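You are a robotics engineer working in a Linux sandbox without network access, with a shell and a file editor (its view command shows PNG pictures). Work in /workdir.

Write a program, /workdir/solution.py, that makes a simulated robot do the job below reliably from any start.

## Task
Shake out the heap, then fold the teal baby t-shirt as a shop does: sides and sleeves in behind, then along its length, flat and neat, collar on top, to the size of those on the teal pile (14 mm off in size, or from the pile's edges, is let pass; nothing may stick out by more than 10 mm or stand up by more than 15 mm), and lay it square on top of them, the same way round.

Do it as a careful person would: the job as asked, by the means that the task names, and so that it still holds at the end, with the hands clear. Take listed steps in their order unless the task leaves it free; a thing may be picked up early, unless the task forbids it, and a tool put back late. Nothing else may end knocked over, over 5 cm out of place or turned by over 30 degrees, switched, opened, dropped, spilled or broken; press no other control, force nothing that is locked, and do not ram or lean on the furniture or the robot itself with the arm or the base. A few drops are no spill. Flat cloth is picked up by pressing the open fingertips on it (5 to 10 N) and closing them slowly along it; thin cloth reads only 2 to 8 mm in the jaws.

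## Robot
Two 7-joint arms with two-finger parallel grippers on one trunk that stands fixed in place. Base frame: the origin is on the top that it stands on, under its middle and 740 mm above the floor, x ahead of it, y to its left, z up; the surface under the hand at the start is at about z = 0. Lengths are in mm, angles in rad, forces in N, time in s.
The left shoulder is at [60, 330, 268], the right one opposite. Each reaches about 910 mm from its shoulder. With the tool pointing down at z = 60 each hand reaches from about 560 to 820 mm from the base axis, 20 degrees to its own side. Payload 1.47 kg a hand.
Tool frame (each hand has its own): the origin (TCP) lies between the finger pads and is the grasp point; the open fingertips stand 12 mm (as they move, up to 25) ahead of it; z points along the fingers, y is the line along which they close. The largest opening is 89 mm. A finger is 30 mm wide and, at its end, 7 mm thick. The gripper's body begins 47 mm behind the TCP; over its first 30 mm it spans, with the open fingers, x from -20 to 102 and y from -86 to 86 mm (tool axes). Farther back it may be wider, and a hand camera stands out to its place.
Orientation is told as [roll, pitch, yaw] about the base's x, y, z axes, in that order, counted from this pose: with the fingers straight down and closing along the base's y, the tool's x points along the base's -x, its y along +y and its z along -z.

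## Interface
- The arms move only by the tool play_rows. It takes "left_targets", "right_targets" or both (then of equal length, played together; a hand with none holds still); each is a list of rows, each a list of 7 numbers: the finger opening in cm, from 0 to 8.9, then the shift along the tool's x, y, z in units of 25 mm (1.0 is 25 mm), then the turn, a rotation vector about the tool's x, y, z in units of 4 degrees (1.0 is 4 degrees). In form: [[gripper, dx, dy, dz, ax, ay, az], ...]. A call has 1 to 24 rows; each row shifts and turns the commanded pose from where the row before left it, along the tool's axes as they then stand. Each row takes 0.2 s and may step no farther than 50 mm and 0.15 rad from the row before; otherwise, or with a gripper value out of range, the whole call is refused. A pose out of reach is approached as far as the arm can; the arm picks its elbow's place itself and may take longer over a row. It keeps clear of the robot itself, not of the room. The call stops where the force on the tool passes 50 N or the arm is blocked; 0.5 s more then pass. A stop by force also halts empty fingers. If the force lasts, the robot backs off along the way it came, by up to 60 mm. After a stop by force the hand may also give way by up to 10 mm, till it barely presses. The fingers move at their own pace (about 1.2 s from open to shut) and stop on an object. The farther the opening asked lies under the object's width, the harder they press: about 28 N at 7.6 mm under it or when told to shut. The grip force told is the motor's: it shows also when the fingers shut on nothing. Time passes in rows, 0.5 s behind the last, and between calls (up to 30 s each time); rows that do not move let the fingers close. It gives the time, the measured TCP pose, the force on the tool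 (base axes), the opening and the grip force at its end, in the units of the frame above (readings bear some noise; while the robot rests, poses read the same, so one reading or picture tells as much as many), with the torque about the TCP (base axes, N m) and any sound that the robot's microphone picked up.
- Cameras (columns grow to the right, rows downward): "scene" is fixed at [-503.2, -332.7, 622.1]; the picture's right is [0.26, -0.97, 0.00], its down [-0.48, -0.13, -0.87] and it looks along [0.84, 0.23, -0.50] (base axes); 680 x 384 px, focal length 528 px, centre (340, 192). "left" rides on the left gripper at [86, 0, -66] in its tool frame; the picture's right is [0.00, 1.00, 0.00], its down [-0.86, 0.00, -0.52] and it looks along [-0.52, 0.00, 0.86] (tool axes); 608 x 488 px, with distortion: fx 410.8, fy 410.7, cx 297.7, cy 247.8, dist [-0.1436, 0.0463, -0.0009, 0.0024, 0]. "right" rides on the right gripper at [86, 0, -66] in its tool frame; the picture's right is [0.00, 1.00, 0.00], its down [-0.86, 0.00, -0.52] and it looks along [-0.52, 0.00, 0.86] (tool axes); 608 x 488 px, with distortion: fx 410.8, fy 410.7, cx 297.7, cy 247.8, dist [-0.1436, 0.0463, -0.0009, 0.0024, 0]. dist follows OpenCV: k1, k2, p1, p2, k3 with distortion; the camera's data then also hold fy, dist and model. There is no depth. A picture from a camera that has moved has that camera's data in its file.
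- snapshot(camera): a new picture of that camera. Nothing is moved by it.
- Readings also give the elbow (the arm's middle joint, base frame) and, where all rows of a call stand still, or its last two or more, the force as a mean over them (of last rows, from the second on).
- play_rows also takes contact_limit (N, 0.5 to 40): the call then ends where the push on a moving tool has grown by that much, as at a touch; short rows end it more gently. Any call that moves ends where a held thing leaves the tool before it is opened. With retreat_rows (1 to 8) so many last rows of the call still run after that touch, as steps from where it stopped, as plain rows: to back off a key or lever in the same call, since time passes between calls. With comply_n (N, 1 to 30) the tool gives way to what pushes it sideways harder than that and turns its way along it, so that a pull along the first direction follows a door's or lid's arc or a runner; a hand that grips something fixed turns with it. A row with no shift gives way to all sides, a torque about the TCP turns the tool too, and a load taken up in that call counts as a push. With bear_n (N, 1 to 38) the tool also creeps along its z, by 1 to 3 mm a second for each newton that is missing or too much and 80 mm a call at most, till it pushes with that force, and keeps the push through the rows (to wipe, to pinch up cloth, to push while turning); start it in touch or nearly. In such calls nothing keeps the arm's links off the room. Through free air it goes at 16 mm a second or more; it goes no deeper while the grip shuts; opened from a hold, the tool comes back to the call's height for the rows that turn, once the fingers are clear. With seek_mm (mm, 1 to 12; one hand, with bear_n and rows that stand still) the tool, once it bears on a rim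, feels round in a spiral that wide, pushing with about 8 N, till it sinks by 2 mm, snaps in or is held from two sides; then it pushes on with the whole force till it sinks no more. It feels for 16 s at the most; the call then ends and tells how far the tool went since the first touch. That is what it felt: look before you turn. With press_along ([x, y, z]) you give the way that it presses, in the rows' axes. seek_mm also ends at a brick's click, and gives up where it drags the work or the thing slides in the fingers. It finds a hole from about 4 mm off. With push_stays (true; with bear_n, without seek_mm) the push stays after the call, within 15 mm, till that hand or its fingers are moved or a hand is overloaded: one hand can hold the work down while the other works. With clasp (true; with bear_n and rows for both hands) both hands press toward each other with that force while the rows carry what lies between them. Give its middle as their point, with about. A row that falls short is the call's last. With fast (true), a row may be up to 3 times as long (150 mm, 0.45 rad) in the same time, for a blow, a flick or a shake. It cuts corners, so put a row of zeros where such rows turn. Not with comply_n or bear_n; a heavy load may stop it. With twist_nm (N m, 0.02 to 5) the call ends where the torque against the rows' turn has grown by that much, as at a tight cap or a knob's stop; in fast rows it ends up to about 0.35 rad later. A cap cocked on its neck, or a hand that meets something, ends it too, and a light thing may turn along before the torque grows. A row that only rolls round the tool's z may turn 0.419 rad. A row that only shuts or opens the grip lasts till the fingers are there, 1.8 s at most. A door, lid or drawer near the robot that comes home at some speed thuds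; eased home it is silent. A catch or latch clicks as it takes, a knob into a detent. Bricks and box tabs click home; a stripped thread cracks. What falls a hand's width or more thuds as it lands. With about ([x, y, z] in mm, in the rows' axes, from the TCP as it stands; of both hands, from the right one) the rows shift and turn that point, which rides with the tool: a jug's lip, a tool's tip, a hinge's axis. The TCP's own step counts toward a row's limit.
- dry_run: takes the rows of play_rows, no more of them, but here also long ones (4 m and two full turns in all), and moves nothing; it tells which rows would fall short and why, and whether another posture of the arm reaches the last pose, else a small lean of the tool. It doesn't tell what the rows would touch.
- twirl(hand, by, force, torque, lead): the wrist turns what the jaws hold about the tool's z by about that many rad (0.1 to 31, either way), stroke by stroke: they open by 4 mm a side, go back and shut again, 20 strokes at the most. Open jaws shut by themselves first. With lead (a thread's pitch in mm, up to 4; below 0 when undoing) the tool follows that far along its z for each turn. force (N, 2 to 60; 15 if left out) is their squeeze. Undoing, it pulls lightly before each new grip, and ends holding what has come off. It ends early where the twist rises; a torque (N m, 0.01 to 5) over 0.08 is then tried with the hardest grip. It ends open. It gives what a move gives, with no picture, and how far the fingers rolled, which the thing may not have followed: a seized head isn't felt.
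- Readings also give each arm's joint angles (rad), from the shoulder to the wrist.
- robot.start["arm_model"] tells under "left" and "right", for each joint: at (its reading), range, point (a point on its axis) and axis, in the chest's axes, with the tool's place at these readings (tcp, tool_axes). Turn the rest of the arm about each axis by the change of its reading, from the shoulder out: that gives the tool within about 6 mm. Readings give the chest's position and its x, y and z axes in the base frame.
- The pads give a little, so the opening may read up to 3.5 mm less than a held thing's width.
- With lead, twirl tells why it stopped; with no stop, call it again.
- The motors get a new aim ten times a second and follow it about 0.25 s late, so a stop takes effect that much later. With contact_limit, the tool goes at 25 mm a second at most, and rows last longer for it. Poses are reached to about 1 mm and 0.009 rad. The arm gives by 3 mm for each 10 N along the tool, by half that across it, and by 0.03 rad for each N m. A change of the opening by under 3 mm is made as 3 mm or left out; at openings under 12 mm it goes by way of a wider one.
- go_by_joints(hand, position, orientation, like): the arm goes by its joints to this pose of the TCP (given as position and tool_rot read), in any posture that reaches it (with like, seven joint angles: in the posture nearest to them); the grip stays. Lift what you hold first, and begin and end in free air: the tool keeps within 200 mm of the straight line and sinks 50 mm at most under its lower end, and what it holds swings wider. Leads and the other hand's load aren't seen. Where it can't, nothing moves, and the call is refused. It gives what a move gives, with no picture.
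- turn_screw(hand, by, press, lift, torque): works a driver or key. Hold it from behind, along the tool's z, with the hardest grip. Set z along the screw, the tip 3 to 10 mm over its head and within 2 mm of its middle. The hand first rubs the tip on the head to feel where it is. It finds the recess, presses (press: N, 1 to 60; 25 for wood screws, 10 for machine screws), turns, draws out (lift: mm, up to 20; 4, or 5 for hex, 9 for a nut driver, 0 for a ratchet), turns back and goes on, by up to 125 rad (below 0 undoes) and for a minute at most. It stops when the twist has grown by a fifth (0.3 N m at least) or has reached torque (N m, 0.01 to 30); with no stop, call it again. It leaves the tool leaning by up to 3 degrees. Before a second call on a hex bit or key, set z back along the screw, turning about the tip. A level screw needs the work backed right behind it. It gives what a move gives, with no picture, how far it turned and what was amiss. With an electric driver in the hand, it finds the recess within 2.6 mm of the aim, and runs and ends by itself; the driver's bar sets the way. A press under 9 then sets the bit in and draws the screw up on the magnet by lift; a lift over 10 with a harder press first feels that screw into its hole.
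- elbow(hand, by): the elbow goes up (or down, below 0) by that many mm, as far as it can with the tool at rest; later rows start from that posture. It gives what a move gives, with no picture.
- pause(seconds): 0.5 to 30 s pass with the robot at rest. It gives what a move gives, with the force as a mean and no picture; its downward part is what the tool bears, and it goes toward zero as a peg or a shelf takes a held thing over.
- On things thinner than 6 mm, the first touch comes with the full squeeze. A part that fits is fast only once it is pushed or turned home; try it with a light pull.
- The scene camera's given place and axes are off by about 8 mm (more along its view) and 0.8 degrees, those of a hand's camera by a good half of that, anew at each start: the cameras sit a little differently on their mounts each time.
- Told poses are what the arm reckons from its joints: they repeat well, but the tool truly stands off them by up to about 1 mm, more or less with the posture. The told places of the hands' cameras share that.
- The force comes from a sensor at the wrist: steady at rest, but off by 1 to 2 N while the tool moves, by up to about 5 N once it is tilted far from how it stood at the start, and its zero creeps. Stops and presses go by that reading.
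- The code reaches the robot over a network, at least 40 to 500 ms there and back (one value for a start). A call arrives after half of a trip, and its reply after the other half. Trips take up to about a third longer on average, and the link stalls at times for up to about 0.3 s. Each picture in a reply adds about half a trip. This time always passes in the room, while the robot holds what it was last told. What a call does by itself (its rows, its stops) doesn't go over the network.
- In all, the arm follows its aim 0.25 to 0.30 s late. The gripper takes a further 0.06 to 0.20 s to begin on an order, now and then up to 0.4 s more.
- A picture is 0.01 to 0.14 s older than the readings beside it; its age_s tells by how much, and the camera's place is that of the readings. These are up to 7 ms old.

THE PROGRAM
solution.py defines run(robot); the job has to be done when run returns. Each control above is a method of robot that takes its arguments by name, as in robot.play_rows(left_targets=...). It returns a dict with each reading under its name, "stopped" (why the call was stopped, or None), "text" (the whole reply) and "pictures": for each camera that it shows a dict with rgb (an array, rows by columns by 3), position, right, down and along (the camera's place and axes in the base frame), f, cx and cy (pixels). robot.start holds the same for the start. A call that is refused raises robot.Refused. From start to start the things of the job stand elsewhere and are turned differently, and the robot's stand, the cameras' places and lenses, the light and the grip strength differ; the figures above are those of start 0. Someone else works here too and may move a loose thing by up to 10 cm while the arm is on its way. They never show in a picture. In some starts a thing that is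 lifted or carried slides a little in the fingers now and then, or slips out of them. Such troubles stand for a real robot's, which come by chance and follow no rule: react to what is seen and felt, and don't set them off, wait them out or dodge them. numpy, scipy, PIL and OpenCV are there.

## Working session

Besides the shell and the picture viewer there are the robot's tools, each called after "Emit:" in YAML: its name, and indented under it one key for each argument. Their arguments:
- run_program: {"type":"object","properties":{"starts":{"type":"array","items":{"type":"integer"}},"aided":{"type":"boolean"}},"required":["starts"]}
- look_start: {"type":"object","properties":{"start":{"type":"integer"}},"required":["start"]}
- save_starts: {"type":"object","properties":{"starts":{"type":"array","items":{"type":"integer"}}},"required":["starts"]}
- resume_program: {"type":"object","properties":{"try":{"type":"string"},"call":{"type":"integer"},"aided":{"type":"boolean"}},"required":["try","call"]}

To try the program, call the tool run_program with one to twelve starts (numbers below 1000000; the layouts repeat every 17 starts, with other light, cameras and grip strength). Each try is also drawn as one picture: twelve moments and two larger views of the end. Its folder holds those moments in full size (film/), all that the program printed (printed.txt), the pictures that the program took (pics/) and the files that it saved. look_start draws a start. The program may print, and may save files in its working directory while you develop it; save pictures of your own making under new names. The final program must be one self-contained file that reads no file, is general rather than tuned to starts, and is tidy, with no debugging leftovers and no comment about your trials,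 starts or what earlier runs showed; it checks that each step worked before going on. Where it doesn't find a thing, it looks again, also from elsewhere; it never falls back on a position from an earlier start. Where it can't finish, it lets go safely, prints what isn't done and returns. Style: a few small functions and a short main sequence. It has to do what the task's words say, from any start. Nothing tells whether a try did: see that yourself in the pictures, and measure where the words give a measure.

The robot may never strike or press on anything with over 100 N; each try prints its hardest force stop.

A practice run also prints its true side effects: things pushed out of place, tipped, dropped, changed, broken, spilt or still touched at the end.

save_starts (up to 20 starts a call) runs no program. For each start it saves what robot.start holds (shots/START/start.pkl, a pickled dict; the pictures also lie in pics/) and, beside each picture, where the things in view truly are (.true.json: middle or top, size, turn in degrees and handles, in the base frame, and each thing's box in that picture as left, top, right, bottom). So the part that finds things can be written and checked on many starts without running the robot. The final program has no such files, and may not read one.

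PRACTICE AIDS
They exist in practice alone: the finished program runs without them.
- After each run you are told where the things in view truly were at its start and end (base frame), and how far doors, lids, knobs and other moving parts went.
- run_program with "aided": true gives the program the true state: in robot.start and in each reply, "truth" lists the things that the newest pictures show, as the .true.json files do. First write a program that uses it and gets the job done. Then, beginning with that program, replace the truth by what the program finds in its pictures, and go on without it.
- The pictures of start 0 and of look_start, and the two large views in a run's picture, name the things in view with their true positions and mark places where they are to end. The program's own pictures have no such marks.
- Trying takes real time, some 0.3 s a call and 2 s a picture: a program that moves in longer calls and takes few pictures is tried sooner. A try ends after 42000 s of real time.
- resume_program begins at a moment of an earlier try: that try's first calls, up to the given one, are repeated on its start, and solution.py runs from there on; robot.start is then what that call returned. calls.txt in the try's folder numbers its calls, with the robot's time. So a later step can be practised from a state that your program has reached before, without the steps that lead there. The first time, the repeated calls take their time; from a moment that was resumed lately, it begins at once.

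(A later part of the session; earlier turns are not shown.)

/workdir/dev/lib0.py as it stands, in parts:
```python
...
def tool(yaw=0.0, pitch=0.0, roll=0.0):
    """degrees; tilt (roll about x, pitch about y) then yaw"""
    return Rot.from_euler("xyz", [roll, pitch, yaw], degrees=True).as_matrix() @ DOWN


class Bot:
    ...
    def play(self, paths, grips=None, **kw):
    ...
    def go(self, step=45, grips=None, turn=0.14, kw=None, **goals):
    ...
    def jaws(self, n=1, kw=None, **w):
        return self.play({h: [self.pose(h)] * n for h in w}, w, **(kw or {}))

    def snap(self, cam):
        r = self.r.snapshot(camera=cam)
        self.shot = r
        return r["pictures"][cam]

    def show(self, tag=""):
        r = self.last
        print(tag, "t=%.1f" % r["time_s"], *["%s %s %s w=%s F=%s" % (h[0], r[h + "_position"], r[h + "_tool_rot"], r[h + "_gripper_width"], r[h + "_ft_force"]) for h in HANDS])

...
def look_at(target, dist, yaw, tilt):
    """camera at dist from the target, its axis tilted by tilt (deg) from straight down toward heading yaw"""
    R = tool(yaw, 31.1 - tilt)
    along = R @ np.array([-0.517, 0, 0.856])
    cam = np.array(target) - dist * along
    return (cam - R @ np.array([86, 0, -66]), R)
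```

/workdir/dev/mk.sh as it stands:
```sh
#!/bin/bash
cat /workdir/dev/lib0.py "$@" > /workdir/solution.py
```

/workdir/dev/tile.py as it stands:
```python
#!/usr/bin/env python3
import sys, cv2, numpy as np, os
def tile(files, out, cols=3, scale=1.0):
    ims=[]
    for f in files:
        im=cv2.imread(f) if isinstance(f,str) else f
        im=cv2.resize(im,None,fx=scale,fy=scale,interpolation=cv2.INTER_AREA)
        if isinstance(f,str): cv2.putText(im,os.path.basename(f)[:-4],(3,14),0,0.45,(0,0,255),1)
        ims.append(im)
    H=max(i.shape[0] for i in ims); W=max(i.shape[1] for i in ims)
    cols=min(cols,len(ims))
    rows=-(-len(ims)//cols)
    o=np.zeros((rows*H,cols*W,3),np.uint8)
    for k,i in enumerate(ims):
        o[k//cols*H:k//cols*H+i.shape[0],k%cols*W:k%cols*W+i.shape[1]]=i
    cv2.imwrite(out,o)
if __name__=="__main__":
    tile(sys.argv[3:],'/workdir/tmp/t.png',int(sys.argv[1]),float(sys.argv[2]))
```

Emit:
run_program:
  starts: [0,1,3]

```text
start 0: the program ran to its end; ended at 52 s after 37 calls; force stops 0; side effects: none; picture: runs/006_start0/film.png
truly, at the start (base frame, mm): teal baby t-shirt middle [133.0, -106.0, 32.0], its own corners (two of the hem, then the upper outer ends) [[86.0, -141.0, 2.0], [119.0, -129.0, 2.0], [216.0, -157.0, 5.0], [98.0, -33.0, 6.0]], the middle of its top edge [217.0, -61.0, 8.0], 23% lying open; box leaflet middle [537.0, 180.0, 133.0], turned -90.0 degrees; purple washcloth middle [469.0, -359.0, 28.0], its own corners [[479.0, -351.0, 11.0], [563.0, -323.0, 19.0], [568.0, -302.0, 27.0], [359.0, -298.0, 27.0]], 25% lying open; small wicker basket middle [463.0, -350.0, 35.0], turned -90.0 degrees; folded baby t-shirt middle [245.0, -573.0, 30.0], turned -99.0 degrees;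 filler leaflet middle [537.0, -670.0, 133.0], turned -90.0 degrees; folded baby t-shirt middle [253.0, -578.0, 10.0], turned -101.0 degrees
truly, at the end (base frame, mm): teal baby t-shirt middle [133.0, -106.0, 32.0], its own corners (two of the hem, then the upper outer ends) [[86.0, -141.0, 2.0], [119.0, -129.0, 2.0], [216.0, -157.0, 5.0], [98.0, -33.0, 6.0]], the middle of its top edge [217.0, -61.0, 8.0], 23% lying open; box leaflet middle [537.0, 180.0, 133.0], turned -90.0 degrees; purple washcloth middle [469.0, -359.0, 28.0], its own corners [[479.0, -351.0, 11.0], [563.0, -323.0, 19.0], [568.0, -302.0, 27.0], [359.0, -298.0, 27.0]], 25% lying open; small wicker basket middle [463.0, -350.0, 35.0], turned -90.0 degrees; folded baby t-shirt middle [245.0, -573.0, 30.0], turned -99.0 degrees; filler leaflet middle [537.0, -670.0, 133.0], turned -90.0 degrees; folded baby t-shirt middle [253.0, -578.0, 10.0], turned -101.0 degrees
T0 7497.182698011398
89 88.8 [280.1, 149.2, 12.4] [-1.1, 0.5, 3.4] 12.2
75 75.2 [280.1, 150.1, 17.2] [-0.2, 0.4, 2.9] 19.3
60 60.0 [280.6, 150.0, 21.1] [-0.6, 0.9, 3.2] 25.9
45 44.9 [279.6, 149.8, 23.6] [-1.1, 0.7, 3.1] 32.5
30 29.7 [280.2, 150.4, 24.9] [-0.8, 0.5, 3.2] 38.9
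15 15.2 [280.6, 150.0, 25.3] [-0.8, 0.4, 3.2] 45.1
0 0.0 [279.4, 149.9, 24.5] [-1.2, 0.8, 3.4] 51.4
T1 7535.920496225357

start 1: the program ran to its end; ended at 54 s after 37 calls; force stops 0; side effects: none; picture: runs/006_start1/film.png
truly, at the start (base frame, mm): teal baby t-shirt middle [133.0, -106.0, 32.0], its own corners (two of the hem, then the upper outer ends) [[86.0, -141.0, 2.0], [119.0, -129.0, 2.0], [216.0, -157.0, 5.0], [98.0, -33.0, 6.0]], the middle of its top edge [217.0, -61.0, 8.0], 23% lying open; purple washcloth middle [469.0, -359.0, 28.0], its own corners [[479.0, -351.0, 11.0], [563.0, -323.0, 19.0], [568.0, -302.0, 27.0], [359.0, -298.0, 27.0]], 25% lying open; small wicker basket middle [463.0, -350.0, 35.0], turned -90.0 degrees; box leaflet middle [537.0, 180.0, 133.0], turned -90.0 degrees; filler leaflet middle [537.0, -670.0, 133.0], turned -90.0 degrees; folded baby t-shirt middle [184.0, -528.0, 30.0], turned -63.0 degrees; folded baby t-shirt middle [189.0, -517.0, 10.0], turned -66.0 degrees
truly, at the end (base frame, mm): teal baby t-shirt middle [133.0, -106.0, 32.0], its own corners (two of the hem, then the upper outer ends) [[86.0, -141.0, 2.0], [119.0, -129.0, 2.0], [216.0, -157.0, 5.0], [98.0, -33.0, 6.0]], the middle of its top edge [217.0, -61.0, 8.0], 23% lying open; box leaflet middle [537.0, 180.0, 133.0], turned -90.0 degrees; purple washcloth middle [469.0, -359.0, 28.0], its own corners [[479.0, -351.0, 11.0], [563.0, -323.0, 19.0], [568.0, -302.0, 27.0], [359.0, -298.0, 27.0]], 25% lying open; small wicker basket middle [463.0, -350.0, 35.0], turned -90.0 degrees; filler leaflet middle [537.0, -670.0, 133.0], turned -90.0 degrees; folded baby t-shirt middle [184.0, -528.0, 30.0], turned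 -63.0 degrees; folded baby t-shirt middle [189.0, -517.0, 10.0], turned -66.0 degrees
T0 7496.577115535736
89 88.8 [280.0, 150.3, 12.5] [-0.4, 0.5, 3.5] 12.7
75 75.2 [280.5, 149.5, 17.7] [-0.6, 0.6, 3.0] 20.1
60 60.5 [280.4, 150.4, 21.3] [-0.4, 1.0, 3.1] 27.1
45 45.1 [280.0, 150.0, 23.8] [-0.9, 0.6, 3.7] 33.8
30 30.1 [280.1, 150.1, 25.4] [-0.9, 0.7, 3.2] 40.4
15 15.2 [280.3, 149.9, 25.4] [-0.8, 0.9, 3.4] 47.0
0 0.0 [279.9, 150.1, 24.6] [-0.6, 0.3, 3.0] 53.6
T1 7535.74626159668

start 3: the program ran to its end; ended at 49 s after 37 calls; force stops 0; side effects: none; picture: runs/006_start3/film.png
truly, at the start (base frame, mm): teal baby t-shirt middle [133.0, -106.0, 32.0], its own corners (two of the hem, then the upper outer ends) [[86.0, -142.0, 2.0], [119.0, -129.0, 2.0], [216.0, -157.0, 5.0], [98.0, -33.0, 6.0]], the middle of its top edge [217.0, -61.0, 8.0], 23% lying open; purple washcloth middle [469.0, -359.0, 28.0], its own corners [[479.0, -351.0, 11.0], [563.0, -323.0, 19.0], [568.0, -302.0, 27.0], [359.0, -298.0, 27.0]], 25% lying open; small wicker basket middle [463.0, -350.0, 35.0], turned -90.0 degrees; filler leaflet middle [537.0, -670.0, 133.0], turned -90.0 degrees; box leaflet middle [537.0, 180.0, 133.0], turned -90.0 degrees; folded baby t-shirt middle [178.0, -530.0, 30.0], turned -107.0 degrees; folded baby t-shirt middle [186.0, -537.0, 10.0], turned -109.0 degrees
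truly, at the end (base frame, mm): teal baby t-shirt middle [133.0, -106.0, 32.0], its own corners (two of the hem, then the upper outer ends) [[86.0, -142.0, 2.0], [119.0, -129.0, 2.0], [216.0, -157.0, 5.0], [98.0, -33.0, 6.0]], the middle of its top edge [217.0, -61.0, 8.0], 23% lying open; box leaflet middle [537.0, 180.0, 133.0], turned -90.0 degrees; purple washcloth middle [469.0, -359.0, 28.0], its own corners [[479.0, -351.0, 11.0], [563.0, -323.0, 19.0], [568.0, -302.0, 27.0], [359.0, -298.0, 27.0]], 25% lying open; small wicker basket middle [463.0, -350.0, 35.0], turned -90.0 degrees; filler leaflet middle [537.0, -670.0, 133.0], turned -90.0 degrees; folded baby t-shirt middle [178.0, -530.0, 30.0], turned -107.0 degrees; folded baby t-shirt middle [186.0, -537.0, 10.0], turned -109.0 degrees
T0 7496.963989973068
89 88.8 [280.1, 150.1, 12.3] [-0.8, 0.7, 3.6] 12.1
75 75.3 [280.0, 149.8, 17.1] [-0.3, 0.6, 2.6] 18.8
60 60.5 [280.4, 149.8, 21.1] [-0.7, 0.6, 3.4] 25.1
45 44.8 [280.3, 150.4, 23.6] [-0.8, 1.0, 3.0] 31.1
30 30.0 [279.8, 149.5, 24.8] [-0.2, 1.0, 3.3] 37.0
15 15.1 [280.1, 150.3, 25.4] [-0.6, 1.1, 3.6] 42.4
0 0.0 [279.9, 149.5, 24.3] [-1.0, 0.9, 3.3] 48.4
T1 7532.487770795822
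```

```bash
cd /workdir
cd dev && python3 - <<'EOF'
import pickle
pos=[pickle.load(open(f'../shots/{i}/start.pkl','rb'))['right_position'] for i in range(17)]
open('lib0.py','a').write('''
STARTS = %r

def layout(robot):
    return int(np.argmin(np.linalg.norm(np.array(STARTS) - robot.start["right_position"], axis=1)))

def tip(w):
    return 25.4 - 52.3 + np.sqrt(52.3 ** 2 - (w / 2 - 10) ** 2)

def project(pic, P):
    d = np.asarray(P, float) - pic["position"]
    z = d @ pic["along"]
    x, y = d @ pic["right"] / z, d @ pic["down"] / z
    k1, k2, p1, p2, k3 = pic.get("dist", np.zeros(5))
    r2 = x * x + y * y
    s = 1 + k1 * r2 + k2 * r2 ** 2 + k3 * r2 ** 3
    u = x * s + 2 * p1 * x * y + p2 * (r2 + 2 * x * x)
    v = y * s + p1 * (r2 + 2 * y * y) + 2 * p2 * x * y
    uv = np.stack([pic["f"] * u + pic["cx"], pic.get("fy", pic["f"]) * v + pic["cy"]], -1)
    uv[(z < 1) | (r2 > 1.5)] = -1000
    return uv

def ortho(pic, z=3, x=(0, 520), y=(-320, 320)):
    X, Y = np.meshgrid(np.arange(x[1], x[0], -1.), np.arange(y[1], y[0], -1.), indexing="ij")
    uv = project(pic, np.stack([X, Y, X * 0 + z], -1)).astype(np.float32)
    im = cv2.remap(np.ascontiguousarray(pic["rgb"][..., ::-1]), uv[..., 0], uv[..., 1], cv2.INTER_LINEAR)
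    for gx in range(-(-x[0] // 50) * 50, x[1], 50):
        for gy in range(-(-y[0] // 50) * 50, y[1], 50):
            cv2.circle(im, (y[1] - gy, x[1] - gx), 1, (0, 0, 255) if gx %% 100 == 0 and gy %% 100 == 0 else (255, 0, 0), -1)
        if gx %% 100 == 0: cv2.putText(im, str(gx), (0, x[1] - gx + 4), 0, 0.4, (0, 0, 255))
    for gy in range(-(-y[0] // 100) * 100, y[1], 100):
        cv2.putText(im, str(gy), (y[1] - gy - 12, im.shape[0] - 3), 0, 0.4, (0, 0, 255))
    return im

def near_yaw(h, p, yaw, period=180):
    base = np.array([60, 330 if h == "left" else -330])
    mid = 180 + np.degrees(np.arctan2(p[1] - base[1], p[0] - base[0]))
    return mid + (yaw - mid + period / 2) %% period - period / 2

N = [0]
def keep(b, cam, tag, flat=True, **kw):
    pic = b.snap(cam)
    N[0] += 1
    cv2.imwrite("o%%02d_%%s.png" %% (N[0], tag), ortho(pic, **kw) if flat else pic["rgb"][::-1, ::-1, ::-1])
    t = b.shot.get("truth")
    for x in (t["things"] if isinstance(t, dict) else t or []):
        if x["name"].startswith("teal"):
            b.T = x
            print(tag, "t=%%.0f" %% b.shot["time_s"], np.array(x["own_corners"]).astype(int).tolist(), [int(v) for v in x["neck"]], x["lies_open"], x["top_z"])
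    return pic

def pinch(b, w=45, n=1, dz=0.5, above=40, **pts):
    """pts: hand=(xy, yaw)"""
    b.go(grips={h: w for h in pts}, **{h: ([*p[:2], tip(w) + above], tool(yaw)) for h, (p, yaw) in pts.items()})
    paths, grips = {}, {}
    for h, (p, yaw) in pts.items():
        ws = [w, w, w, w] + list(np.linspace(w, 0, n + 1)[1:])
        zs = [tip(w) + dz + above * .4, tip(w) + dz + 3] + [tip(w) + dz] * 2 + [tip(v) + dz for v in np.linspace(w, 0, n + 1)[:-1]]
        paths[h] = [(np.array([*p[:2], z]), tool(yaw)) for z in zs]
        grips[h] = ws
    b.play(paths, grips)
    print("pinch", [(h[0], b.last[h + "_gripper_width"], b.last[h + "_ft_force"][2], b.last[h + "_position"][2]) for h in pts], "t=%%.1f" %% b.last["time_s"])

''' % pos)
EOF
cat > e5.py <<'EOF'
def run(robot):
    b = Bot(robot)
    v = {0: 0, 1: 1, 3: 2, 4: 3}[layout(robot)]
    t0 = time.time()
    b.go(left=([330, 150, 400], tool(100)), right=([330, -330, 330], tool(100)))
    b.go(left=look_at([250, 0, 250], 420, 260, 70), right=([250, -200, 200], tool(200)))
    w, n = [(45, 1), (45, 5), (30, 1), (30, 4)][v]
    pinch(b, w, n, right=([205, -148], 150))
    b.go(right=([250, -60, 300], tool(200)))
    b.go(right=([250, -20, 530], tool(200)))
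    keep(b, "left", "hang", False)
    b.go(left=([330, 330, 450], tool(180)), right=([250, 180, 500], tool(200)))
    P = [[250, 180, 460], [250, 170, 420]] + [list(p) for p in np.linspace([250, 170, 420], [250, -240, 40], 14)[1:]]
    b.play({"right": [(np.array(p), tool(200)) for p in P]})
    b.go(left=look_at([230, 30, 0], 480, 180, 0))
    keep(b, "left", "laid")
    print("real", time.time() - t0)
EOF
./mk.sh e5.py; cat > sheet.sh <<'EOF'
#!/bin/bash
# sheet.sh RUN cols scale glob
cd /workdir; dev/tile.py $2 $3 $(ls -v runs/$1_*/${4:-o*.png} 2>/dev/null)
EOF
chmod +x sheet.sh
```

```text
(no output)
```

Emit:
run_program:
  starts: [0,1,3,4]
  aided: true

```text
start 0: the program crashed; ended at 19 s after 7 calls; force stops 0; side effects: baby tee is still touched; picture: runs/007_start0/film.png
truly, at the start (base frame, mm): teal baby t-shirt middle [133.0, -106.0, 32.0], its own corners (two of the hem, then the upper outer ends) [[86.0, -141.0, 2.0], [119.0, -129.0, 2.0], [216.0, -157.0, 5.0], [98.0, -33.0, 6.0]], the middle of its top edge [217.0, -61.0, 8.0], 23% lying open; box leaflet middle [537.0, 180.0, 133.0], turned -90.0 degrees; purple washcloth middle [469.0, -359.0, 28.0], its own corners [[479.0, -351.0, 11.0], [563.0, -323.0, 19.0], [568.0, -302.0, 27.0], [359.0, -298.0, 27.0]], 25% lying open; small wicker basket middle [463.0, -350.0, 35.0], turned -90.0 degrees; folded baby t-shirt middle [245.0, -573.0, 30.0], turned -99.0 degrees; filler leaflet middle [537.0, -670.0, 133.0], turned -90.0 degrees; folded baby t-shirt middle [253.0, -578.0, 10.0], turned -101.0 degrees
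truly, at the end (base frame, mm): teal baby t-shirt middle [224.0, -19.0, 350.0], its own corners (two of the hem, then the upper outer ends) [[175.0, 30.0, 192.0], [179.0, -23.0, 319.0], [266.0, -13.0, 515.0], [231.0, -49.0, 188.0]], the middle of its top edge [253.0, -81.0, 372.0], 13% lying open; box leaflet middle [537.0, 180.0, 133.0], turned -90.0 degrees
pinch [('r', 4.4, 5.2, 26.6)] t=14.7
Traceback (most recent call last):
  File "solution.py", line 179, in run
    keep(b, "left", "hang", False)
    ~~~~^^^^^^^^^^^^^^^^^^^^^^^^^^
  File "solution.py", line 154, in keep
    print(tag, "t=%.0f" % b.shot["time_s"], np.array(x["own_corners"]).astype(int).tolist(), [int(v) for v in x["neck"]], x["lies_open"], x["top_z"])
                          ~~~~~~^^^^^^^^^^
KeyError: 'time_s'

start 1: the program crashed; ended at 21 s after 7 calls; force stops 0; side effects: baby tee is still touched; picture: runs/007_start1/film.png
truly, at the start (base frame, mm): teal baby t-shirt middle [133.0, -106.0, 32.0], its own corners (two of the hem, then the upper outer ends) [[86.0, -141.0, 2.0], [119.0, -129.0, 2.0], [216.0, -157.0, 5.0], [98.0, -33.0, 6.0]], the middle of its top edge [217.0, -61.0, 8.0], 23% lying open; purple washcloth middle [469.0, -359.0, 28.0], its own corners [[479.0, -351.0, 11.0], [563.0, -323.0, 19.0], [568.0, -302.0, 27.0], [359.0, -298.0, 27.0]], 25% lying open; small wicker basket middle [463.0, -350.0, 35.0], turned -90.0 degrees; box leaflet middle [537.0, 180.0, 133.0], turned -90.0 degrees; filler leaflet middle [537.0, -670.0, 133.0], turned -90.0 degrees; folded baby t-shirt middle [184.0, -528.0, 30.0], turned -63.0 degrees; folded baby t-shirt middle [189.0, -517.0, 10.0], turned -66.0 degrees
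truly, at the end (base frame, mm): teal baby t-shirt middle [217.0, -18.0, 349.0], its own corners (two of the hem, then the upper outer ends) [[160.0, 7.0, 192.0], [243.0, -7.0, 313.0], [266.0, -14.0, 510.0], [254.0, -6.0, 186.0]], the middle of its top edge [215.0, -96.0, 362.0], 12% lying open; box leaflet middle [537.0, 180.0, 133.0], turned -90.0 degrees
pinch [('r', 4.8, 3.5, 26.6)] t=16.2
Traceback (most recent call last):
  File "solution.py", line 179, in run
    keep(b, "left", "hang", False)
    ~~~~^^^^^^^^^^^^^^^^^^^^^^^^^^
  File "solution.py", line 154, in keep
    print(tag, "t=%.0f" % b.shot["time_s"], np.array(x["own_corners"]).astype(int).tolist(), [int(v) for v in x["neck"]], x["lies_open"], x["top_z"])
                          ~~~~~~^^^^^^^^^^
KeyError: 'time_s'

start 3: the program crashed; ended at 17 s after 7 calls; force stops 0; side effects: baby tee is still touched; picture: runs/007_start3/film.png
truly, at the start (base frame, mm): teal baby t-shirt middle [133.0, -106.0, 32.0], its own corners (two of the hem, then the upper outer ends) [[86.0, -142.0, 2.0], [119.0, -129.0, 2.0], [216.0, -157.0, 5.0], [98.0, -33.0, 6.0]], the middle of its top edge [217.0, -61.0, 8.0], 23% lying open; purple washcloth middle [469.0, -359.0, 28.0], its own corners [[479.0, -351.0, 11.0], [563.0, -323.0, 19.0], [568.0, -302.0, 27.0], [359.0, -298.0, 27.0]], 25% lying open; small wicker basket middle [463.0, -350.0, 35.0], turned -90.0 degrees; filler leaflet middle [537.0, -670.0, 133.0], turned -90.0 degrees; box leaflet middle [537.0, 180.0, 133.0], turned -90.0 degrees; folded baby t-shirt middle [178.0, -530.0, 30.0], turned -107.0 degrees; folded baby t-shirt middle [186.0, -537.0, 10.0], turned -109.0 degrees
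truly, at the end (base frame, mm): teal baby t-shirt middle [228.0, -18.0, 331.0], its own corners (two of the hem, then the upper outer ends) [[207.0, -54.0, 175.0], [242.0, -19.0, 295.0], [264.0, -14.0, 509.0], [252.0, 28.0, 171.0]], the middle of its top edge [270.0, -86.0, 333.0], 13% lying open; box leaflet middle [537.0, 180.0, 133.0], turned -90.0 degrees
pinch [('r', 3.6, 6.8, 28.0)] t=13.2
Traceback (most recent call last):
  File "solution.py", line 179, in run
    keep(b, "left", "hang", False)
    ~~~~^^^^^^^^^^^^^^^^^^^^^^^^^^
  File "solution.py", line 154, in keep
    print(tag, "t=%.0f" % b.shot["time_s"], np.array(x["own_corners"]).astype(int).tolist(), [int(v) for v in x["neck"]], x["lies_open"], x["top_z"])
                          ~~~~~~^^^^^^^^^^
KeyError: 'time_s'

start 4: the program crashed; ended at 23 s after 7 calls; force stops 0; side effects: baby tee is still touched; picture: runs/007_start4/film.png
truly, at the start (base frame, mm): teal baby t-shirt middle [133.0, -106.0, 32.0], its own corners (two of the hem, then the upper outer ends) [[86.0, -141.0, 2.0], [119.0, -129.0, 2.0], [216.0, -157.0, 5.0], [98.0, -33.0, 6.0]], the middle of its top edge [217.0, -61.0, 8.0], 23% lying open; box leaflet middle [537.0, 180.0, 133.0], turned -90.0 degrees; filler leaflet middle [537.0, -670.0, 133.0], turned -90.0 degrees; folded baby t-shirt middle [218.0, -594.0, 30.0], turned -111.0 degrees; folded baby t-shirt middle [226.0, -598.0, 10.0], turned -113.0 degrees; purple washcloth middle [469.0, -359.0, 28.0], its own corners [[479.0, -351.0, 11.0], [563.0, -323.0, 19.0], [568.0, -302.0, 27.0], [359.0, -298.0, 27.0]], 25% lying open; small wicker basket middle [463.0, -350.0, 35.0], turned -90.0 degrees
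truly, at the end (base frame, mm): teal baby t-shirt middle [225.0, -25.0, 322.0], its own corners (two of the hem, then the upper outer ends) [[260.0, -34.0, 165.0], [233.0, -4.0, 286.0], [265.0, -14.0, 508.0], [186.0, 3.0, 160.0]], the middle of its top edge [295.0, -23.0, 326.0], 12% lying open; box leaflet middle [537.0, 180.0, 133.0], turned -90.0 degrees
pinch [('r', 7.0, 5.4, 28.2)] t=18.8
Traceback (most recent call last):
  File "solution.py", line 179, in run
    keep(b, "left", "hang", False)
    ~~~~^^^^^^^^^^^^^^^^^^^^^^^^^^
  File "solution.py", line 154, in keep
    print(tag, "t=%.0f" % b.shot["time_s"], np.array(x["own_corners"]).astype(int).tolist(), [int(v) for v in x["neck"]], x["lies_open"], x["top_z"])
                          ~~~~~~^^^^^^^^^^
KeyError: 'time_s'
```

```bash
cd /workdir; ls runs/007_start0; dev/sheet.sh 007 4 0.75
```

```text
calls.txt
film
film.png
o01_hang.png
pics
printed.txt
solution.py
```

View /workdir/tmp/t.png

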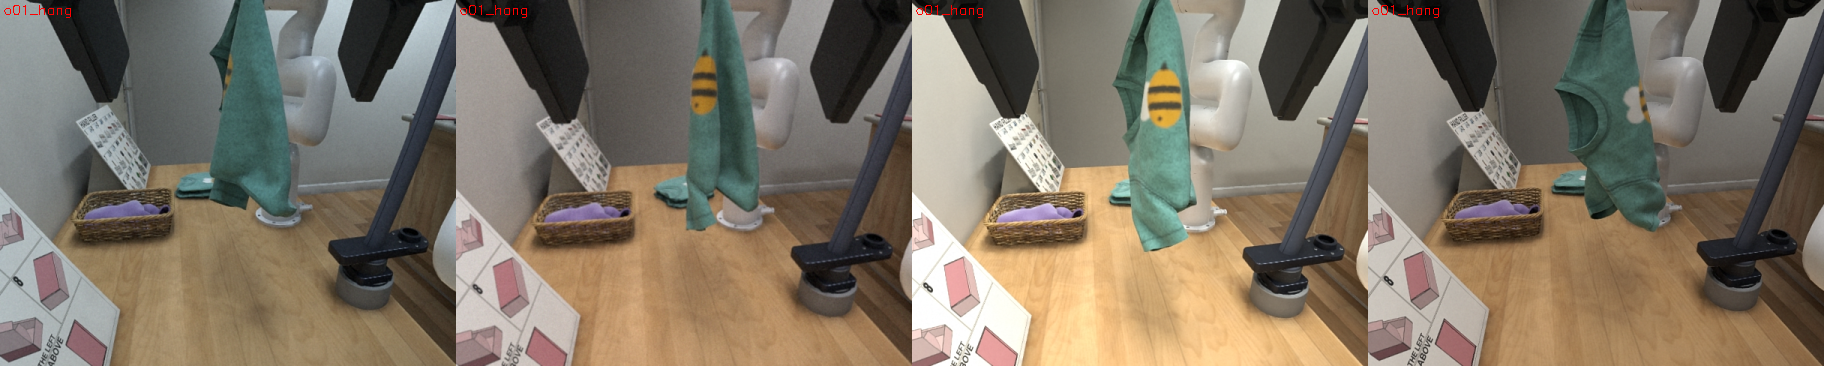

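```bash
cd /workdir/dev && sed -i 's/b.shot\["time_s"\]/b.last["time_s"]/' lib0.py && cat > e5.py <<'EOF'
def run(robot):
    b = Bot(robot)
    v = {0: 0, 1: 1, 3: 2, 4: 3}[layout(robot)]
    t0 = time.time()
    b.go(left=([330, 150, 400], tool(100)), right=([330, -330, 330], tool(100)))
    b.go(left=look_at([250, 100, 0], 480, 180, 0), right=([250, -200, 200], tool(200)))
    pinch(b, 35, 1, right=([205, -148], 150))
    b.go(left=([330, 300, 450], tool(180, 31)), right=([250, -60, 300], tool(200)))
    b.go(right=([250, 110, 400], tool(200)))
    P = [[250, 110, 400]] * 2 + [[250, 110, 365]] + [list(p) for p in np.linspace([250, 110, 365], [250, -210, 40], 12)[1:]]
    b.play({"right": [(np.array(p), tool(200)) for p in P]})
    b.go(left=look_at([230, 30, 0], 450, 180, 0))
    keep(b, "left", "laid")
    c = np.array(b.T["own_corners"]); m = np.array(b.T["centre"])
    s = c[3]; d = (np.array(b.T["neck"]) - s)[:2]; d /= np.linalg.norm(d)
    p = s[:2] + 12 * d
    yaw = near_yaw("left", p, np.degrees(np.arctan2(d[1], d[0])))
    pinch(b, 35, 1, left=(p, yaw))
    yl = near_yaw("left", p, 90); 
    b.go(left=([p[0], p[1], 200], tool(yaw)), right=([250, -150, 200], tool(200)))
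    W = 155
    x0, x1 = [(390, 130), (110, 400)][v % 2]
    b.go(left=([x0, W, 380], tool(yl)), right=([x0, -W, 380], tool(270)))
    keep(b, "scene", "two", False)
    top = 290
    P = [[x0, 380]] * 2 + [[x0, 335], [x0, top]] + list(np.linspace([x0, top], [x1, 32], 10)[1:])
    b.play({"left": [(np.array([x, W, z]), tool(yl)) for x, z in P], "right": [(np.array([x, -W, z]), tool(270)) for x, z in P]})
    b.show()
    b.jaws(left=40, right=40)
    b.go(left=([x1, W, 120], tool(yl)), right=([x1, -W, 120], tool(270)))
    b.go(left=look_at([260, 0, 0], 480, 180, 0), right=([280, -400, 300], tool(200)))
    keep(b, "left", "flat")
    print("real", time.time() - t0)
EOF
./mk.sh e5.py
```

```text
(no output)
```

Emit:
run_program:
  starts: [0,1,3,4]
  aided: true

```text
start 0: the program ran to its end; ended at 48 s after 19 calls; force stops 0; side effects: none; picture: runs/008_start0/film.png
truly, at the start (base frame, mm): teal baby t-shirt middle [133.0, -106.0, 32.0], its own corners (two of the hem, then the upper outer ends) [[86.0, -141.0, 2.0], [119.0, -129.0, 2.0], [216.0, -157.0, 5.0], [98.0, -33.0, 6.0]], the middle of its top edge [217.0, -61.0, 8.0], 23% lying open; box leaflet middle [537.0, 180.0, 133.0], turned -90.0 degrees; purple washcloth middle [469.0, -359.0, 28.0], its own corners [[479.0, -351.0, 11.0], [563.0, -323.0, 19.0], [568.0, -302.0, 27.0], [359.0, -298.0, 27.0]], 25% lying open; small wicker basket middle [463.0, -350.0, 35.0], turned -90.0 degrees; folded baby t-shirt middle [245.0, -573.0, 30.0], turned -99.0 degrees; filler leaflet middle [537.0, -670.0, 133.0], turned -90.0 degrees; folded baby t-shirt middle [253.0, -578.0, 10.0], turned -101.0 degrees
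truly, at the end (base frame, mm): teal baby t-shirt middle [184.0, -34.0, 6.0], its own corners (two of the hem, then the upper outer ends) [[349.0, 67.0, 8.0], [311.0, -183.0, 9.0], [114.0, -216.0, 32.0], [140.0, 170.0, 14.0]], the middle of its top edge [196.0, -32.0, 6.0], 70% lying open; folded baby t-shirt middle [245.0, -573.0, 30.0], turned -99.0 degrees; purple washcloth middle [469.0, -359.0, 28.0], its own corners [[479.0, -351.0, 11.0], [563.0, -323.0, 19.0], [568.0, -302.0, 27.0], [359.0, -298.0, 27.0]], 25% lying open; small wicker basket middle [463.0, -350.0, 35.0], turned -90.0 degrees; folded baby t-shirt middle [253.0, -578.0, 10.0], turned -101.0 degrees; filler leaflet middle [537.0, -670.0, 133.0], turned -90.0 degrees
pinch [('r', 4.8, 4.2, 27.2)] t=12.0
laid t=23 [[176, 50, 1], [218, -16, 28], [258, -205, 28], [250, 95, 6]] [253, -98, 2] 0.38 52.0
pinch [('l', 3.7, 7.3, 27.0)] t=29.2
two t=34 [[374, 73, 119], [383, -161, 141], [390, -146, 367], [392, 169, 363]] [432, -29, 300] 0.23 375.0
 t=41.3 l [130.5, 155.8, 31.3] [-0.004, -0.005, 1.569] w=3.7 F=[0.0, -0.1, 0.8] r [128.3, -153.9, 33.5] [-0.002, 0.002, -1.573] w=4.4 F=[1.3, 0.2, 3.0]
flat t=48 [[349, 67, 8], [311, -183, 9], [114, -216, 32], [140, 170, 14]] [196, -32, 6] 0.7 32.0
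real 514.9305353164673

start 1: the program ran to its end; ended at 49 s after 19 calls; force stops 0; side effects: none; picture: runs/008_start1/film.png
truly, at the start (base frame, mm): teal baby t-shirt middle [133.0, -106.0, 32.0], its own corners (two of the hem, then the upper outer ends) [[86.0, -141.0, 2.0], [119.0, -129.0, 2.0], [216.0, -157.0, 5.0], [98.0, -33.0, 6.0]], the middle of its top edge [217.0, -61.0, 8.0], 23% lying open; purple washcloth middle [469.0, -359.0, 28.0], its own corners [[479.0, -351.0, 11.0], [563.0, -323.0, 19.0], [568.0, -302.0, 27.0], [359.0, -298.0, 27.0]], 25% lying open; small wicker basket middle [463.0, -350.0, 35.0], turned -90.0 degrees; box leaflet middle [537.0, 180.0, 133.0], turned -90.0 degrees; filler leaflet middle [537.0, -670.0, 133.0], turned -90.0 degrees; folded baby t-shirt middle [184.0, -528.0, 30.0], turned -63.0 degrees; folded baby t-shirt middle [189.0, -517.0, 10.0], turned -66.0 degrees
truly, at the end (base frame, mm): teal baby t-shirt middle [378.0, 25.0, 13.0], its own corners (two of the hem, then the upper outer ends) [[387.0, 181.0, 32.0], [275.0, 25.0, 12.0], [384.0, -186.0, 1.0], [406.0, 166.0, 9.0]], the middle of its top edge [301.0, -7.0, 2.0], 37% lying open; folded baby t-shirt middle [184.0, -528.0, 30.0], turned -63.0 degrees; folded baby t-shirt middle [189.0, -517.0, 10.0], turned -66.0 degrees; purple washcloth middle [469.0, -359.0, 28.0], its own corners [[479.0, -351.0, 11.0], [563.0, -323.0, 19.0], [568.0, -302.0, 27.0], [359.0, -298.0, 27.0]], 25% lying open; small wicker basket middle [463.0, -350.0, 35.0], turned -90.0 degrees; filler leaflet middle [537.0, -670.0, 133.0], turned -90.0 degrees
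pinch [('r', 4.0, 5.5, 27.6)] t=12.8
laid t=24 [[230, 110, 30], [219, -22, 12], [268, -203, 19], [254, 71, 8]] [207, -73, 6] 0.31 42.0
pinch [('l', 8.8, 17.8, 30.9)] t=31.1
  off by 6.3 left [250.27663962  59.59225756 200.        ] [248.7  61.5 194.2]
two t=36 [[83, 173, 368], [78, 18, 258], [110, -138, 359], [109, 171, 353]] [99, -11, 262] 0.22 381.0
 t=39.9 l [402.2, 155.0, 34.9] [0.0, 0.002, 1.568] w=8.0 F=[-3.0, -5.2, 9.3] r [400.3, -151.6, 32.1] [0.0, 0.005, -1.567] w=3.5 F=[0.2, 5.0, 0.9]
  off by 9.8 left [400. 155. 120.] [396.7 159.7 112. ]
  off by 9.6 right [ 400. -155.  120.] [ 398.2 -163.6  116.2]
flat t=48 [[387, 181, 32], [275, 25, 12], [384, -186, 1], [406, 166, 9]] [301, -7, 2] 0.37 41.0
real 573.378931760788

start 3: the program ran to its end; ended at 46 s after 19 calls; force stops 0; side effects: none; picture: runs/008_start3/film.png
truly, at the start (base frame, mm): teal baby t-shirt middle [133.0, -106.0, 32.0], its own corners (two of the hem, then the upper outer ends) [[86.0, -142.0, 2.0], [119.0, -129.0, 2.0], [216.0, -157.0, 5.0], [98.0, -33.0, 6.0]], the middle of its top edge [217.0, -61.0, 8.0], 23% lying open; purple washcloth middle [469.0, -359.0, 28.0], its own corners [[479.0, -351.0, 11.0], [563.0, -323.0, 19.0], [568.0, -302.0, 27.0], [359.0, -298.0, 27.0]], 25% lying open; small wicker basket middle [463.0, -350.0, 35.0], turned -90.0 degrees; filler leaflet middle [537.0, -670.0, 133.0], turned -90.0 degrees; box leaflet middle [537.0, 180.0, 133.0], turned -90.0 degrees; folded baby t-shirt middle [178.0, -530.0, 30.0], turned -107.0 degrees; folded baby t-shirt middle [186.0, -537.0, 10.0], turned -109.0 degrees
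truly, at the end (base frame, mm): teal baby t-shirt middle [164.0, -17.0, 7.0], its own corners (two of the hem, then the upper outer ends) [[279.0, 103.0, 2.0], [280.0, -127.0, 4.0], [141.0, -201.0, 28.0], [127.0, 163.0, 8.0]], the middle of its top edge [210.0, -20.0, 7.0], 59% lying open; folded baby t-shirt middle [178.0, -530.0, 30.0], turned -107.0 degrees; folded baby t-shirt middle [186.0, -537.0, 10.0], turned -109.0 degrees; purple washcloth middle [469.0, -359.0, 28.0], its own corners [[479.0, -351.0, 11.0], [563.0, -323.0, 19.0], [568.0, -302.0, 27.0], [359.0, -298.0, 27.0]], 25% lying open; small wicker basket middle [463.0, -350.0, 35.0], turned -90.0 degrees; filler leaflet middle [537.0, -670.0, 133.0], turned -90.0 degrees
pinch [('r', 3.9, 6.8, 27.3)] t=12.0
laid t=22 [[187, 91, 2], [233, -25, 11], [260, -205, 30], [274, 104, 5]] [218, -83, 1] 0.35 45.0
pinch [('l', 4.5, 8.2, 29.6)] t=29.3
  off by 4.6 left [270.55746559  92.50439402 200.        ] [270.   93.7 195.6]
two t=33 [[373, 100, 168], [375, -125, 170], [389, -145, 369], [391, 167, 358]] [391, -18, 266] 0.18 381.0
 t=39.9 l [128.6, 155.9, 32.0] [0.002, -0.001, 1.571] w=3.9 F=[0.6, -1.3, 1.1] r [127.0, -156.1, 33.9] [0.002, 0.002, -1.571] w=3.9 F=[0.9, 1.4, 2.4]
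flat t=46 [[279, 103, 2], [280, -127, 4], [141, -201, 28], [127, 163, 8]] [210, -20, 7] 0.59 32.0
real 511.013530254364

start 4: the program ran to its end; ended at 43 s after 19 calls; force stops 0; side effects: none; picture: runs/008_start4/film.png
truly, at the start (base frame, mm): teal baby t-shirt middle [133.0, -106.0, 32.0], its own corners (two of the hem, then the upper outer ends) [[86.0, -141.0, 2.0], [119.0, -129.0, 2.0], [216.0, -157.0, 5.0], [98.0, -33.0, 6.0]], the middle of its top edge [217.0, -61.0, 8.0], 23% lying open; box leaflet middle [537.0, 180.0, 133.0], turned -90.0 degrees; filler leaflet middle [537.0, -670.0, 133.0], turned -90.0 degrees; folded baby t-shirt middle [218.0, -594.0, 30.0], turned -111.0 degrees; folded baby t-shirt middle [226.0, -598.0, 10.0], turned -113.0 degrees; purple washcloth middle [469.0, -359.0, 28.0], its own corners [[479.0, -351.0, 11.0], [563.0, -323.0, 19.0], [568.0, -302.0, 27.0], [359.0, -298.0, 27.0]], 25% lying open; small wicker basket middle [463.0, -350.0, 35.0], turned -90.0 degrees
truly, at the end (base frame, mm): teal baby t-shirt middle [337.0, -19.0, 10.0], its own corners (two of the hem, then the upper outer ends) [[214.0, 115.0, 15.0], [192.0, -125.0, 10.0], [412.0, -179.0, 5.0], [406.0, 161.0, 13.0]], the middle of its top edge [327.0, -24.0, 2.0], 61% lying open; purple washcloth middle [469.0, -359.0, 28.0], its own corners [[479.0, -351.0, 11.0], [563.0, -323.0, 19.0], [568.0, -302.0, 27.0], [359.0, -298.0, 27.0]], 25% lying open; small wicker basket middle [463.0, -350.0, 35.0], turned -90.0 degrees; folded baby t-shirt middle [218.0, -594.0, 30.0], turned -111.0 degrees; folded baby t-shirt middle [226.0, -598.0, 10.0], turned -113.0 degrees; filler leaflet middle [537.0, -670.0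, 133.0], turned -90.0 degrees
pinch [('r', 4.5, 5.2, 27.5)] t=12.5
laid t=24 [[183, 83, 3], [217, -22, 12], [263, -204, 24], [256, 102, 5]] [230, -87, 3] 0.37 49.0
pinch [('l', 3.8, 4.0, 27.1)] t=29.4
two t=33 [[83, 103, 176], [94, -125, 165], [110, -142, 363], [110, 165, 365]] [106, -21, 276] 0.18 381.0
 t=36.6 l [398.3, 156.7, 30.2] [0.011, 0.0, 1.573] w=3.8 F=[-0.4, -1.1, 0.9] r [400.3, -155.9, 32.5] [-0.001, -0.005, -1.578] w=3.8 F=[-0.2, 1.2, 0.1]
flat t=43 [[214, 115, 15], [192, -125, 10], [412, -179, 5], [406, 161, 13]] [327, -24, 2] 0.61 40.0
real 438.03139328956604
```

```bash
cd /workdir; dev/tile.py 4 0.75 runs/008_*/o01* runs/008_*/o03*
```

```text
(no output)
```

View /workdir/tmp/t.png

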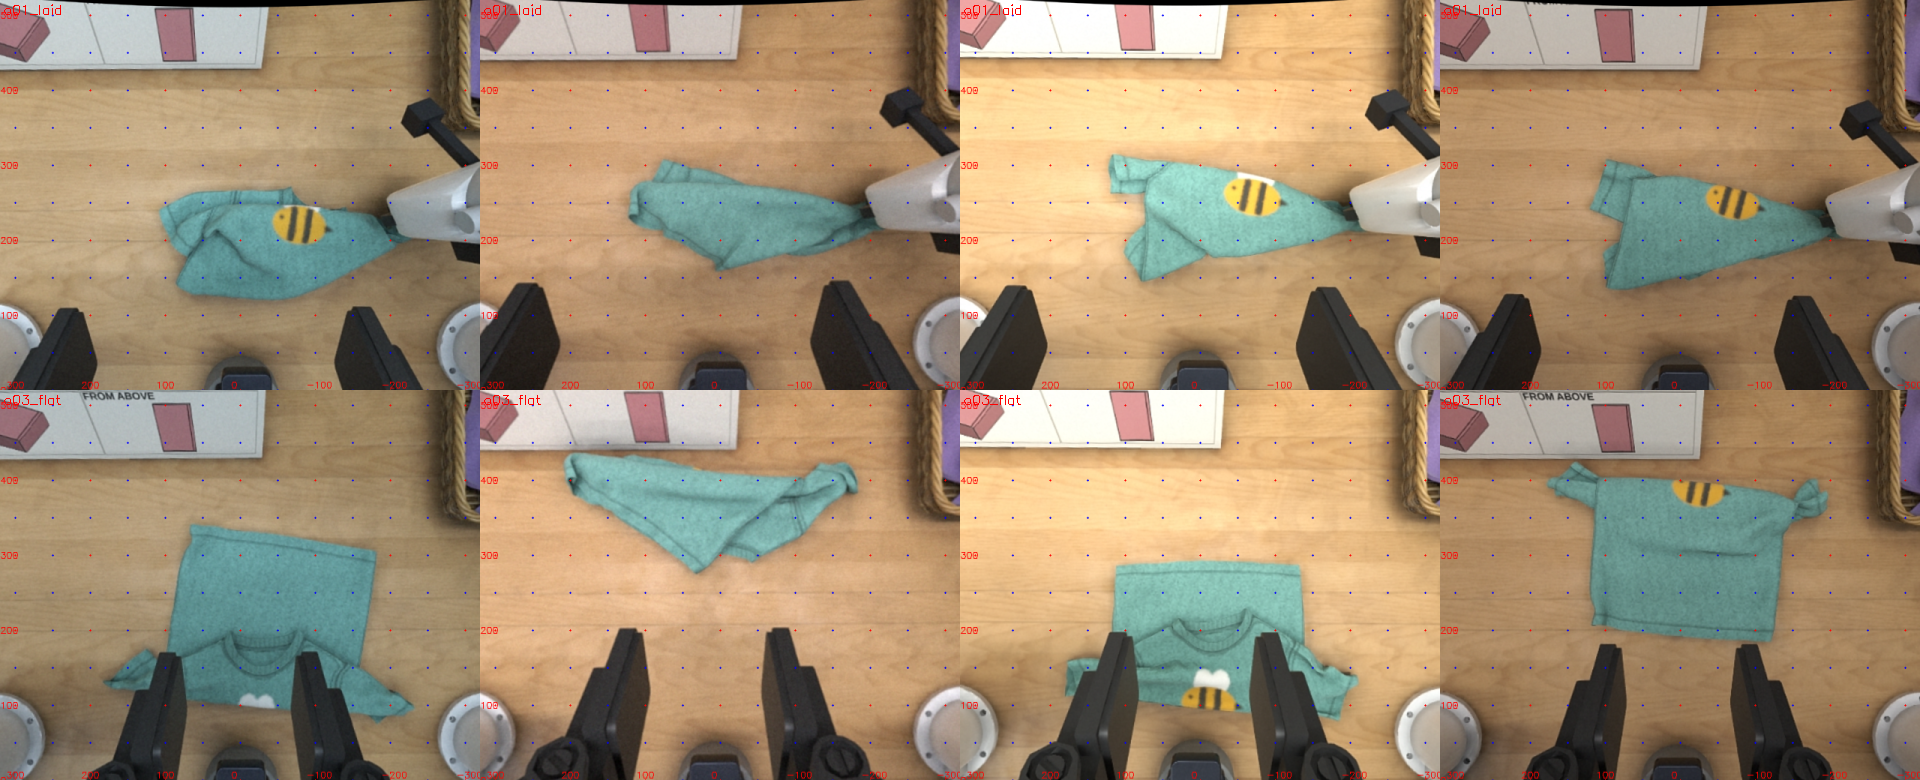

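```bash
cd /workdir/dev && cat >> lib0.py <<'EOF'

def top(b, tag, at=(250, 0), h="left", dist=500, **kw):
    """top view from one hand, the other parked"""
    o = "right" if h == "left" else "left"
    s = 1 if h == "left" else -1
    b.go(grips={h: 89}, **{h: look_at([at[0] - 70, at[1], 0], dist, 180, 0), o: ([300, -s * 400, 300], tool(180 + s * 20))})
    return keep(b, h, tag, **kw)

def both(b, pts, Rl, Rr, **kw):
    """pts: list of (left xyz, right xyz)"""
    return b.play({"left": [(np.array(l, float), Rl) for l, r in pts], "right": [(np.array(r, float), Rr) for l, r in pts]}, **kw)

EOF
cat > e6.py <<'EOF'
def run(robot):
    b = Bot(robot)
    t0 = time.time()
    b.go(left=([280, 150, 200], tool(90)), right=([280, -150, 200], tool(270)))
    pinch(b, 35, 1, left=([272, 98], 90), right=([272, -118], 270))
    Rl, Rr = tool(90), tool(270)
    W = 108
    b.go(left=([200, W, 250], Rl), right=([200, -W, 250], Rr))
    b.go(left=([130, W, 420], Rl), right=([130, -W, 420], Rr)); b.show()
    keep(b, "scene", "two", False)
    P = [[115, 420], [110, 380], [110, 355]] + list(np.linspace([110, 355], [415, 32], 13)[1:])
    both(b, [([x, W, z], [x, -W, z]) for x, z in P], Rl, Rr)
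    b.show()
    b.jaws(left=30, right=30)
    b.go(left=([415, W, 120], Rl), right=([415, -W, 120], Rr))
    top(b, "flat")
    print("real", time.time() - t0)
EOF
./mk.sh e6.py
```

```text
(no output)
```

Emit:
resume_program:
  try: "008_start3"
  call: 19
  aided: true

```text
start 3: the program ran to its end; ended at 67 s after 11 calls; force stops 0; side effects: none; picture: runs/009_start3/film.png
truly, at the start (base frame, mm): teal baby t-shirt middle [133.0, -106.0, 32.0], its own corners (two of the hem, then the upper outer ends) [[86.0, -142.0, 2.0], [119.0, -129.0, 2.0], [216.0, -157.0, 5.0], [98.0, -33.0, 6.0]], the middle of its top edge [217.0, -61.0, 8.0], 23% lying open; purple washcloth middle [469.0, -359.0, 28.0], its own corners [[479.0, -351.0, 11.0], [563.0, -323.0, 19.0], [568.0, -302.0, 27.0], [359.0, -298.0, 27.0]], 25% lying open; small wicker basket middle [463.0, -350.0, 35.0], turned -90.0 degrees; filler leaflet middle [537.0, -670.0, 133.0], turned -90.0 degrees; box leaflet middle [537.0, 180.0, 133.0], turned -90.0 degrees; folded baby t-shirt middle [178.0, -530.0, 30.0], turned -107.0 degrees; folded baby t-shirt middle [186.0, -537.0, 10.0], turned -109.0 degrees
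truly, at the end (base frame, mm): teal baby t-shirt middle [265.0, -6.0, 5.0], its own corners (two of the hem, then the upper outer ends) [[426.0, 116.0, 2.0], [438.0, -116.0, 2.0], [194.0, -154.0, 1.0], [215.0, 149.0, 7.0]], the middle of its top edge [110.0, -8.0, 2.0], 91% lying open; purple washcloth middle [469.0, -359.0, 28.0], its own corners [[479.0, -351.0, 11.0], [563.0, -323.0, 19.0], [568.0, -302.0, 27.0], [359.0, -298.0, 27.0]], 25% lying open; small wicker basket middle [463.0, -350.0, 35.0], turned -90.0 degrees; folded baby t-shirt middle [178.0, -530.0, 30.0], turned -107.0 degrees; folded baby t-shirt middle [186.0, -537.0, 10.0], turned -109.0 degrees; filler leaflet middle [537.0, -670.0, 133.0], turned -90.0 degrees
pinch [('l', 3.1, 4.2, 27.1), ('r', 3.6, 4.3, 27.1)] t=53.1
 t=56.6 l [129.8, 106.9, 421.1] [0.0, 0.012, 1.573] w=3.1 F=[0.3, 8.2, -0.2] r [128.1, -106.7, 420.0] [0.005, 0.009, -1.572] w=3.6 F=[1.2, -7.7, -0.3]
two t=57 [[130, 109, 398], [129, -119, 396], [123, -160, 135], [124, 149, 155]] [109, -6, 87] 0.19 414.0
 t=60.6 l [413.7, 114.4, 31.1] [0.003, -0.022, 1.567] w=3.1 F=[-0.2, -0.4, 0.2] r [415.7, -114.6, 31.4] [0.004, -0.019, -1.569] w=3.6 F=[-0.3, 1.1, 0.3]
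flat t=66 [[426, 116, 2], [438, -116, 2], [194, -154, 1], [215, 149, 7]] [110, -8, 2] 0.91 30.0
real 119.10900020599365
```

```bash
cd /workdir; ls runs | tail -1; dev/tile.py 2 1 runs/009_*/o0*
```

```text
009_start3
```

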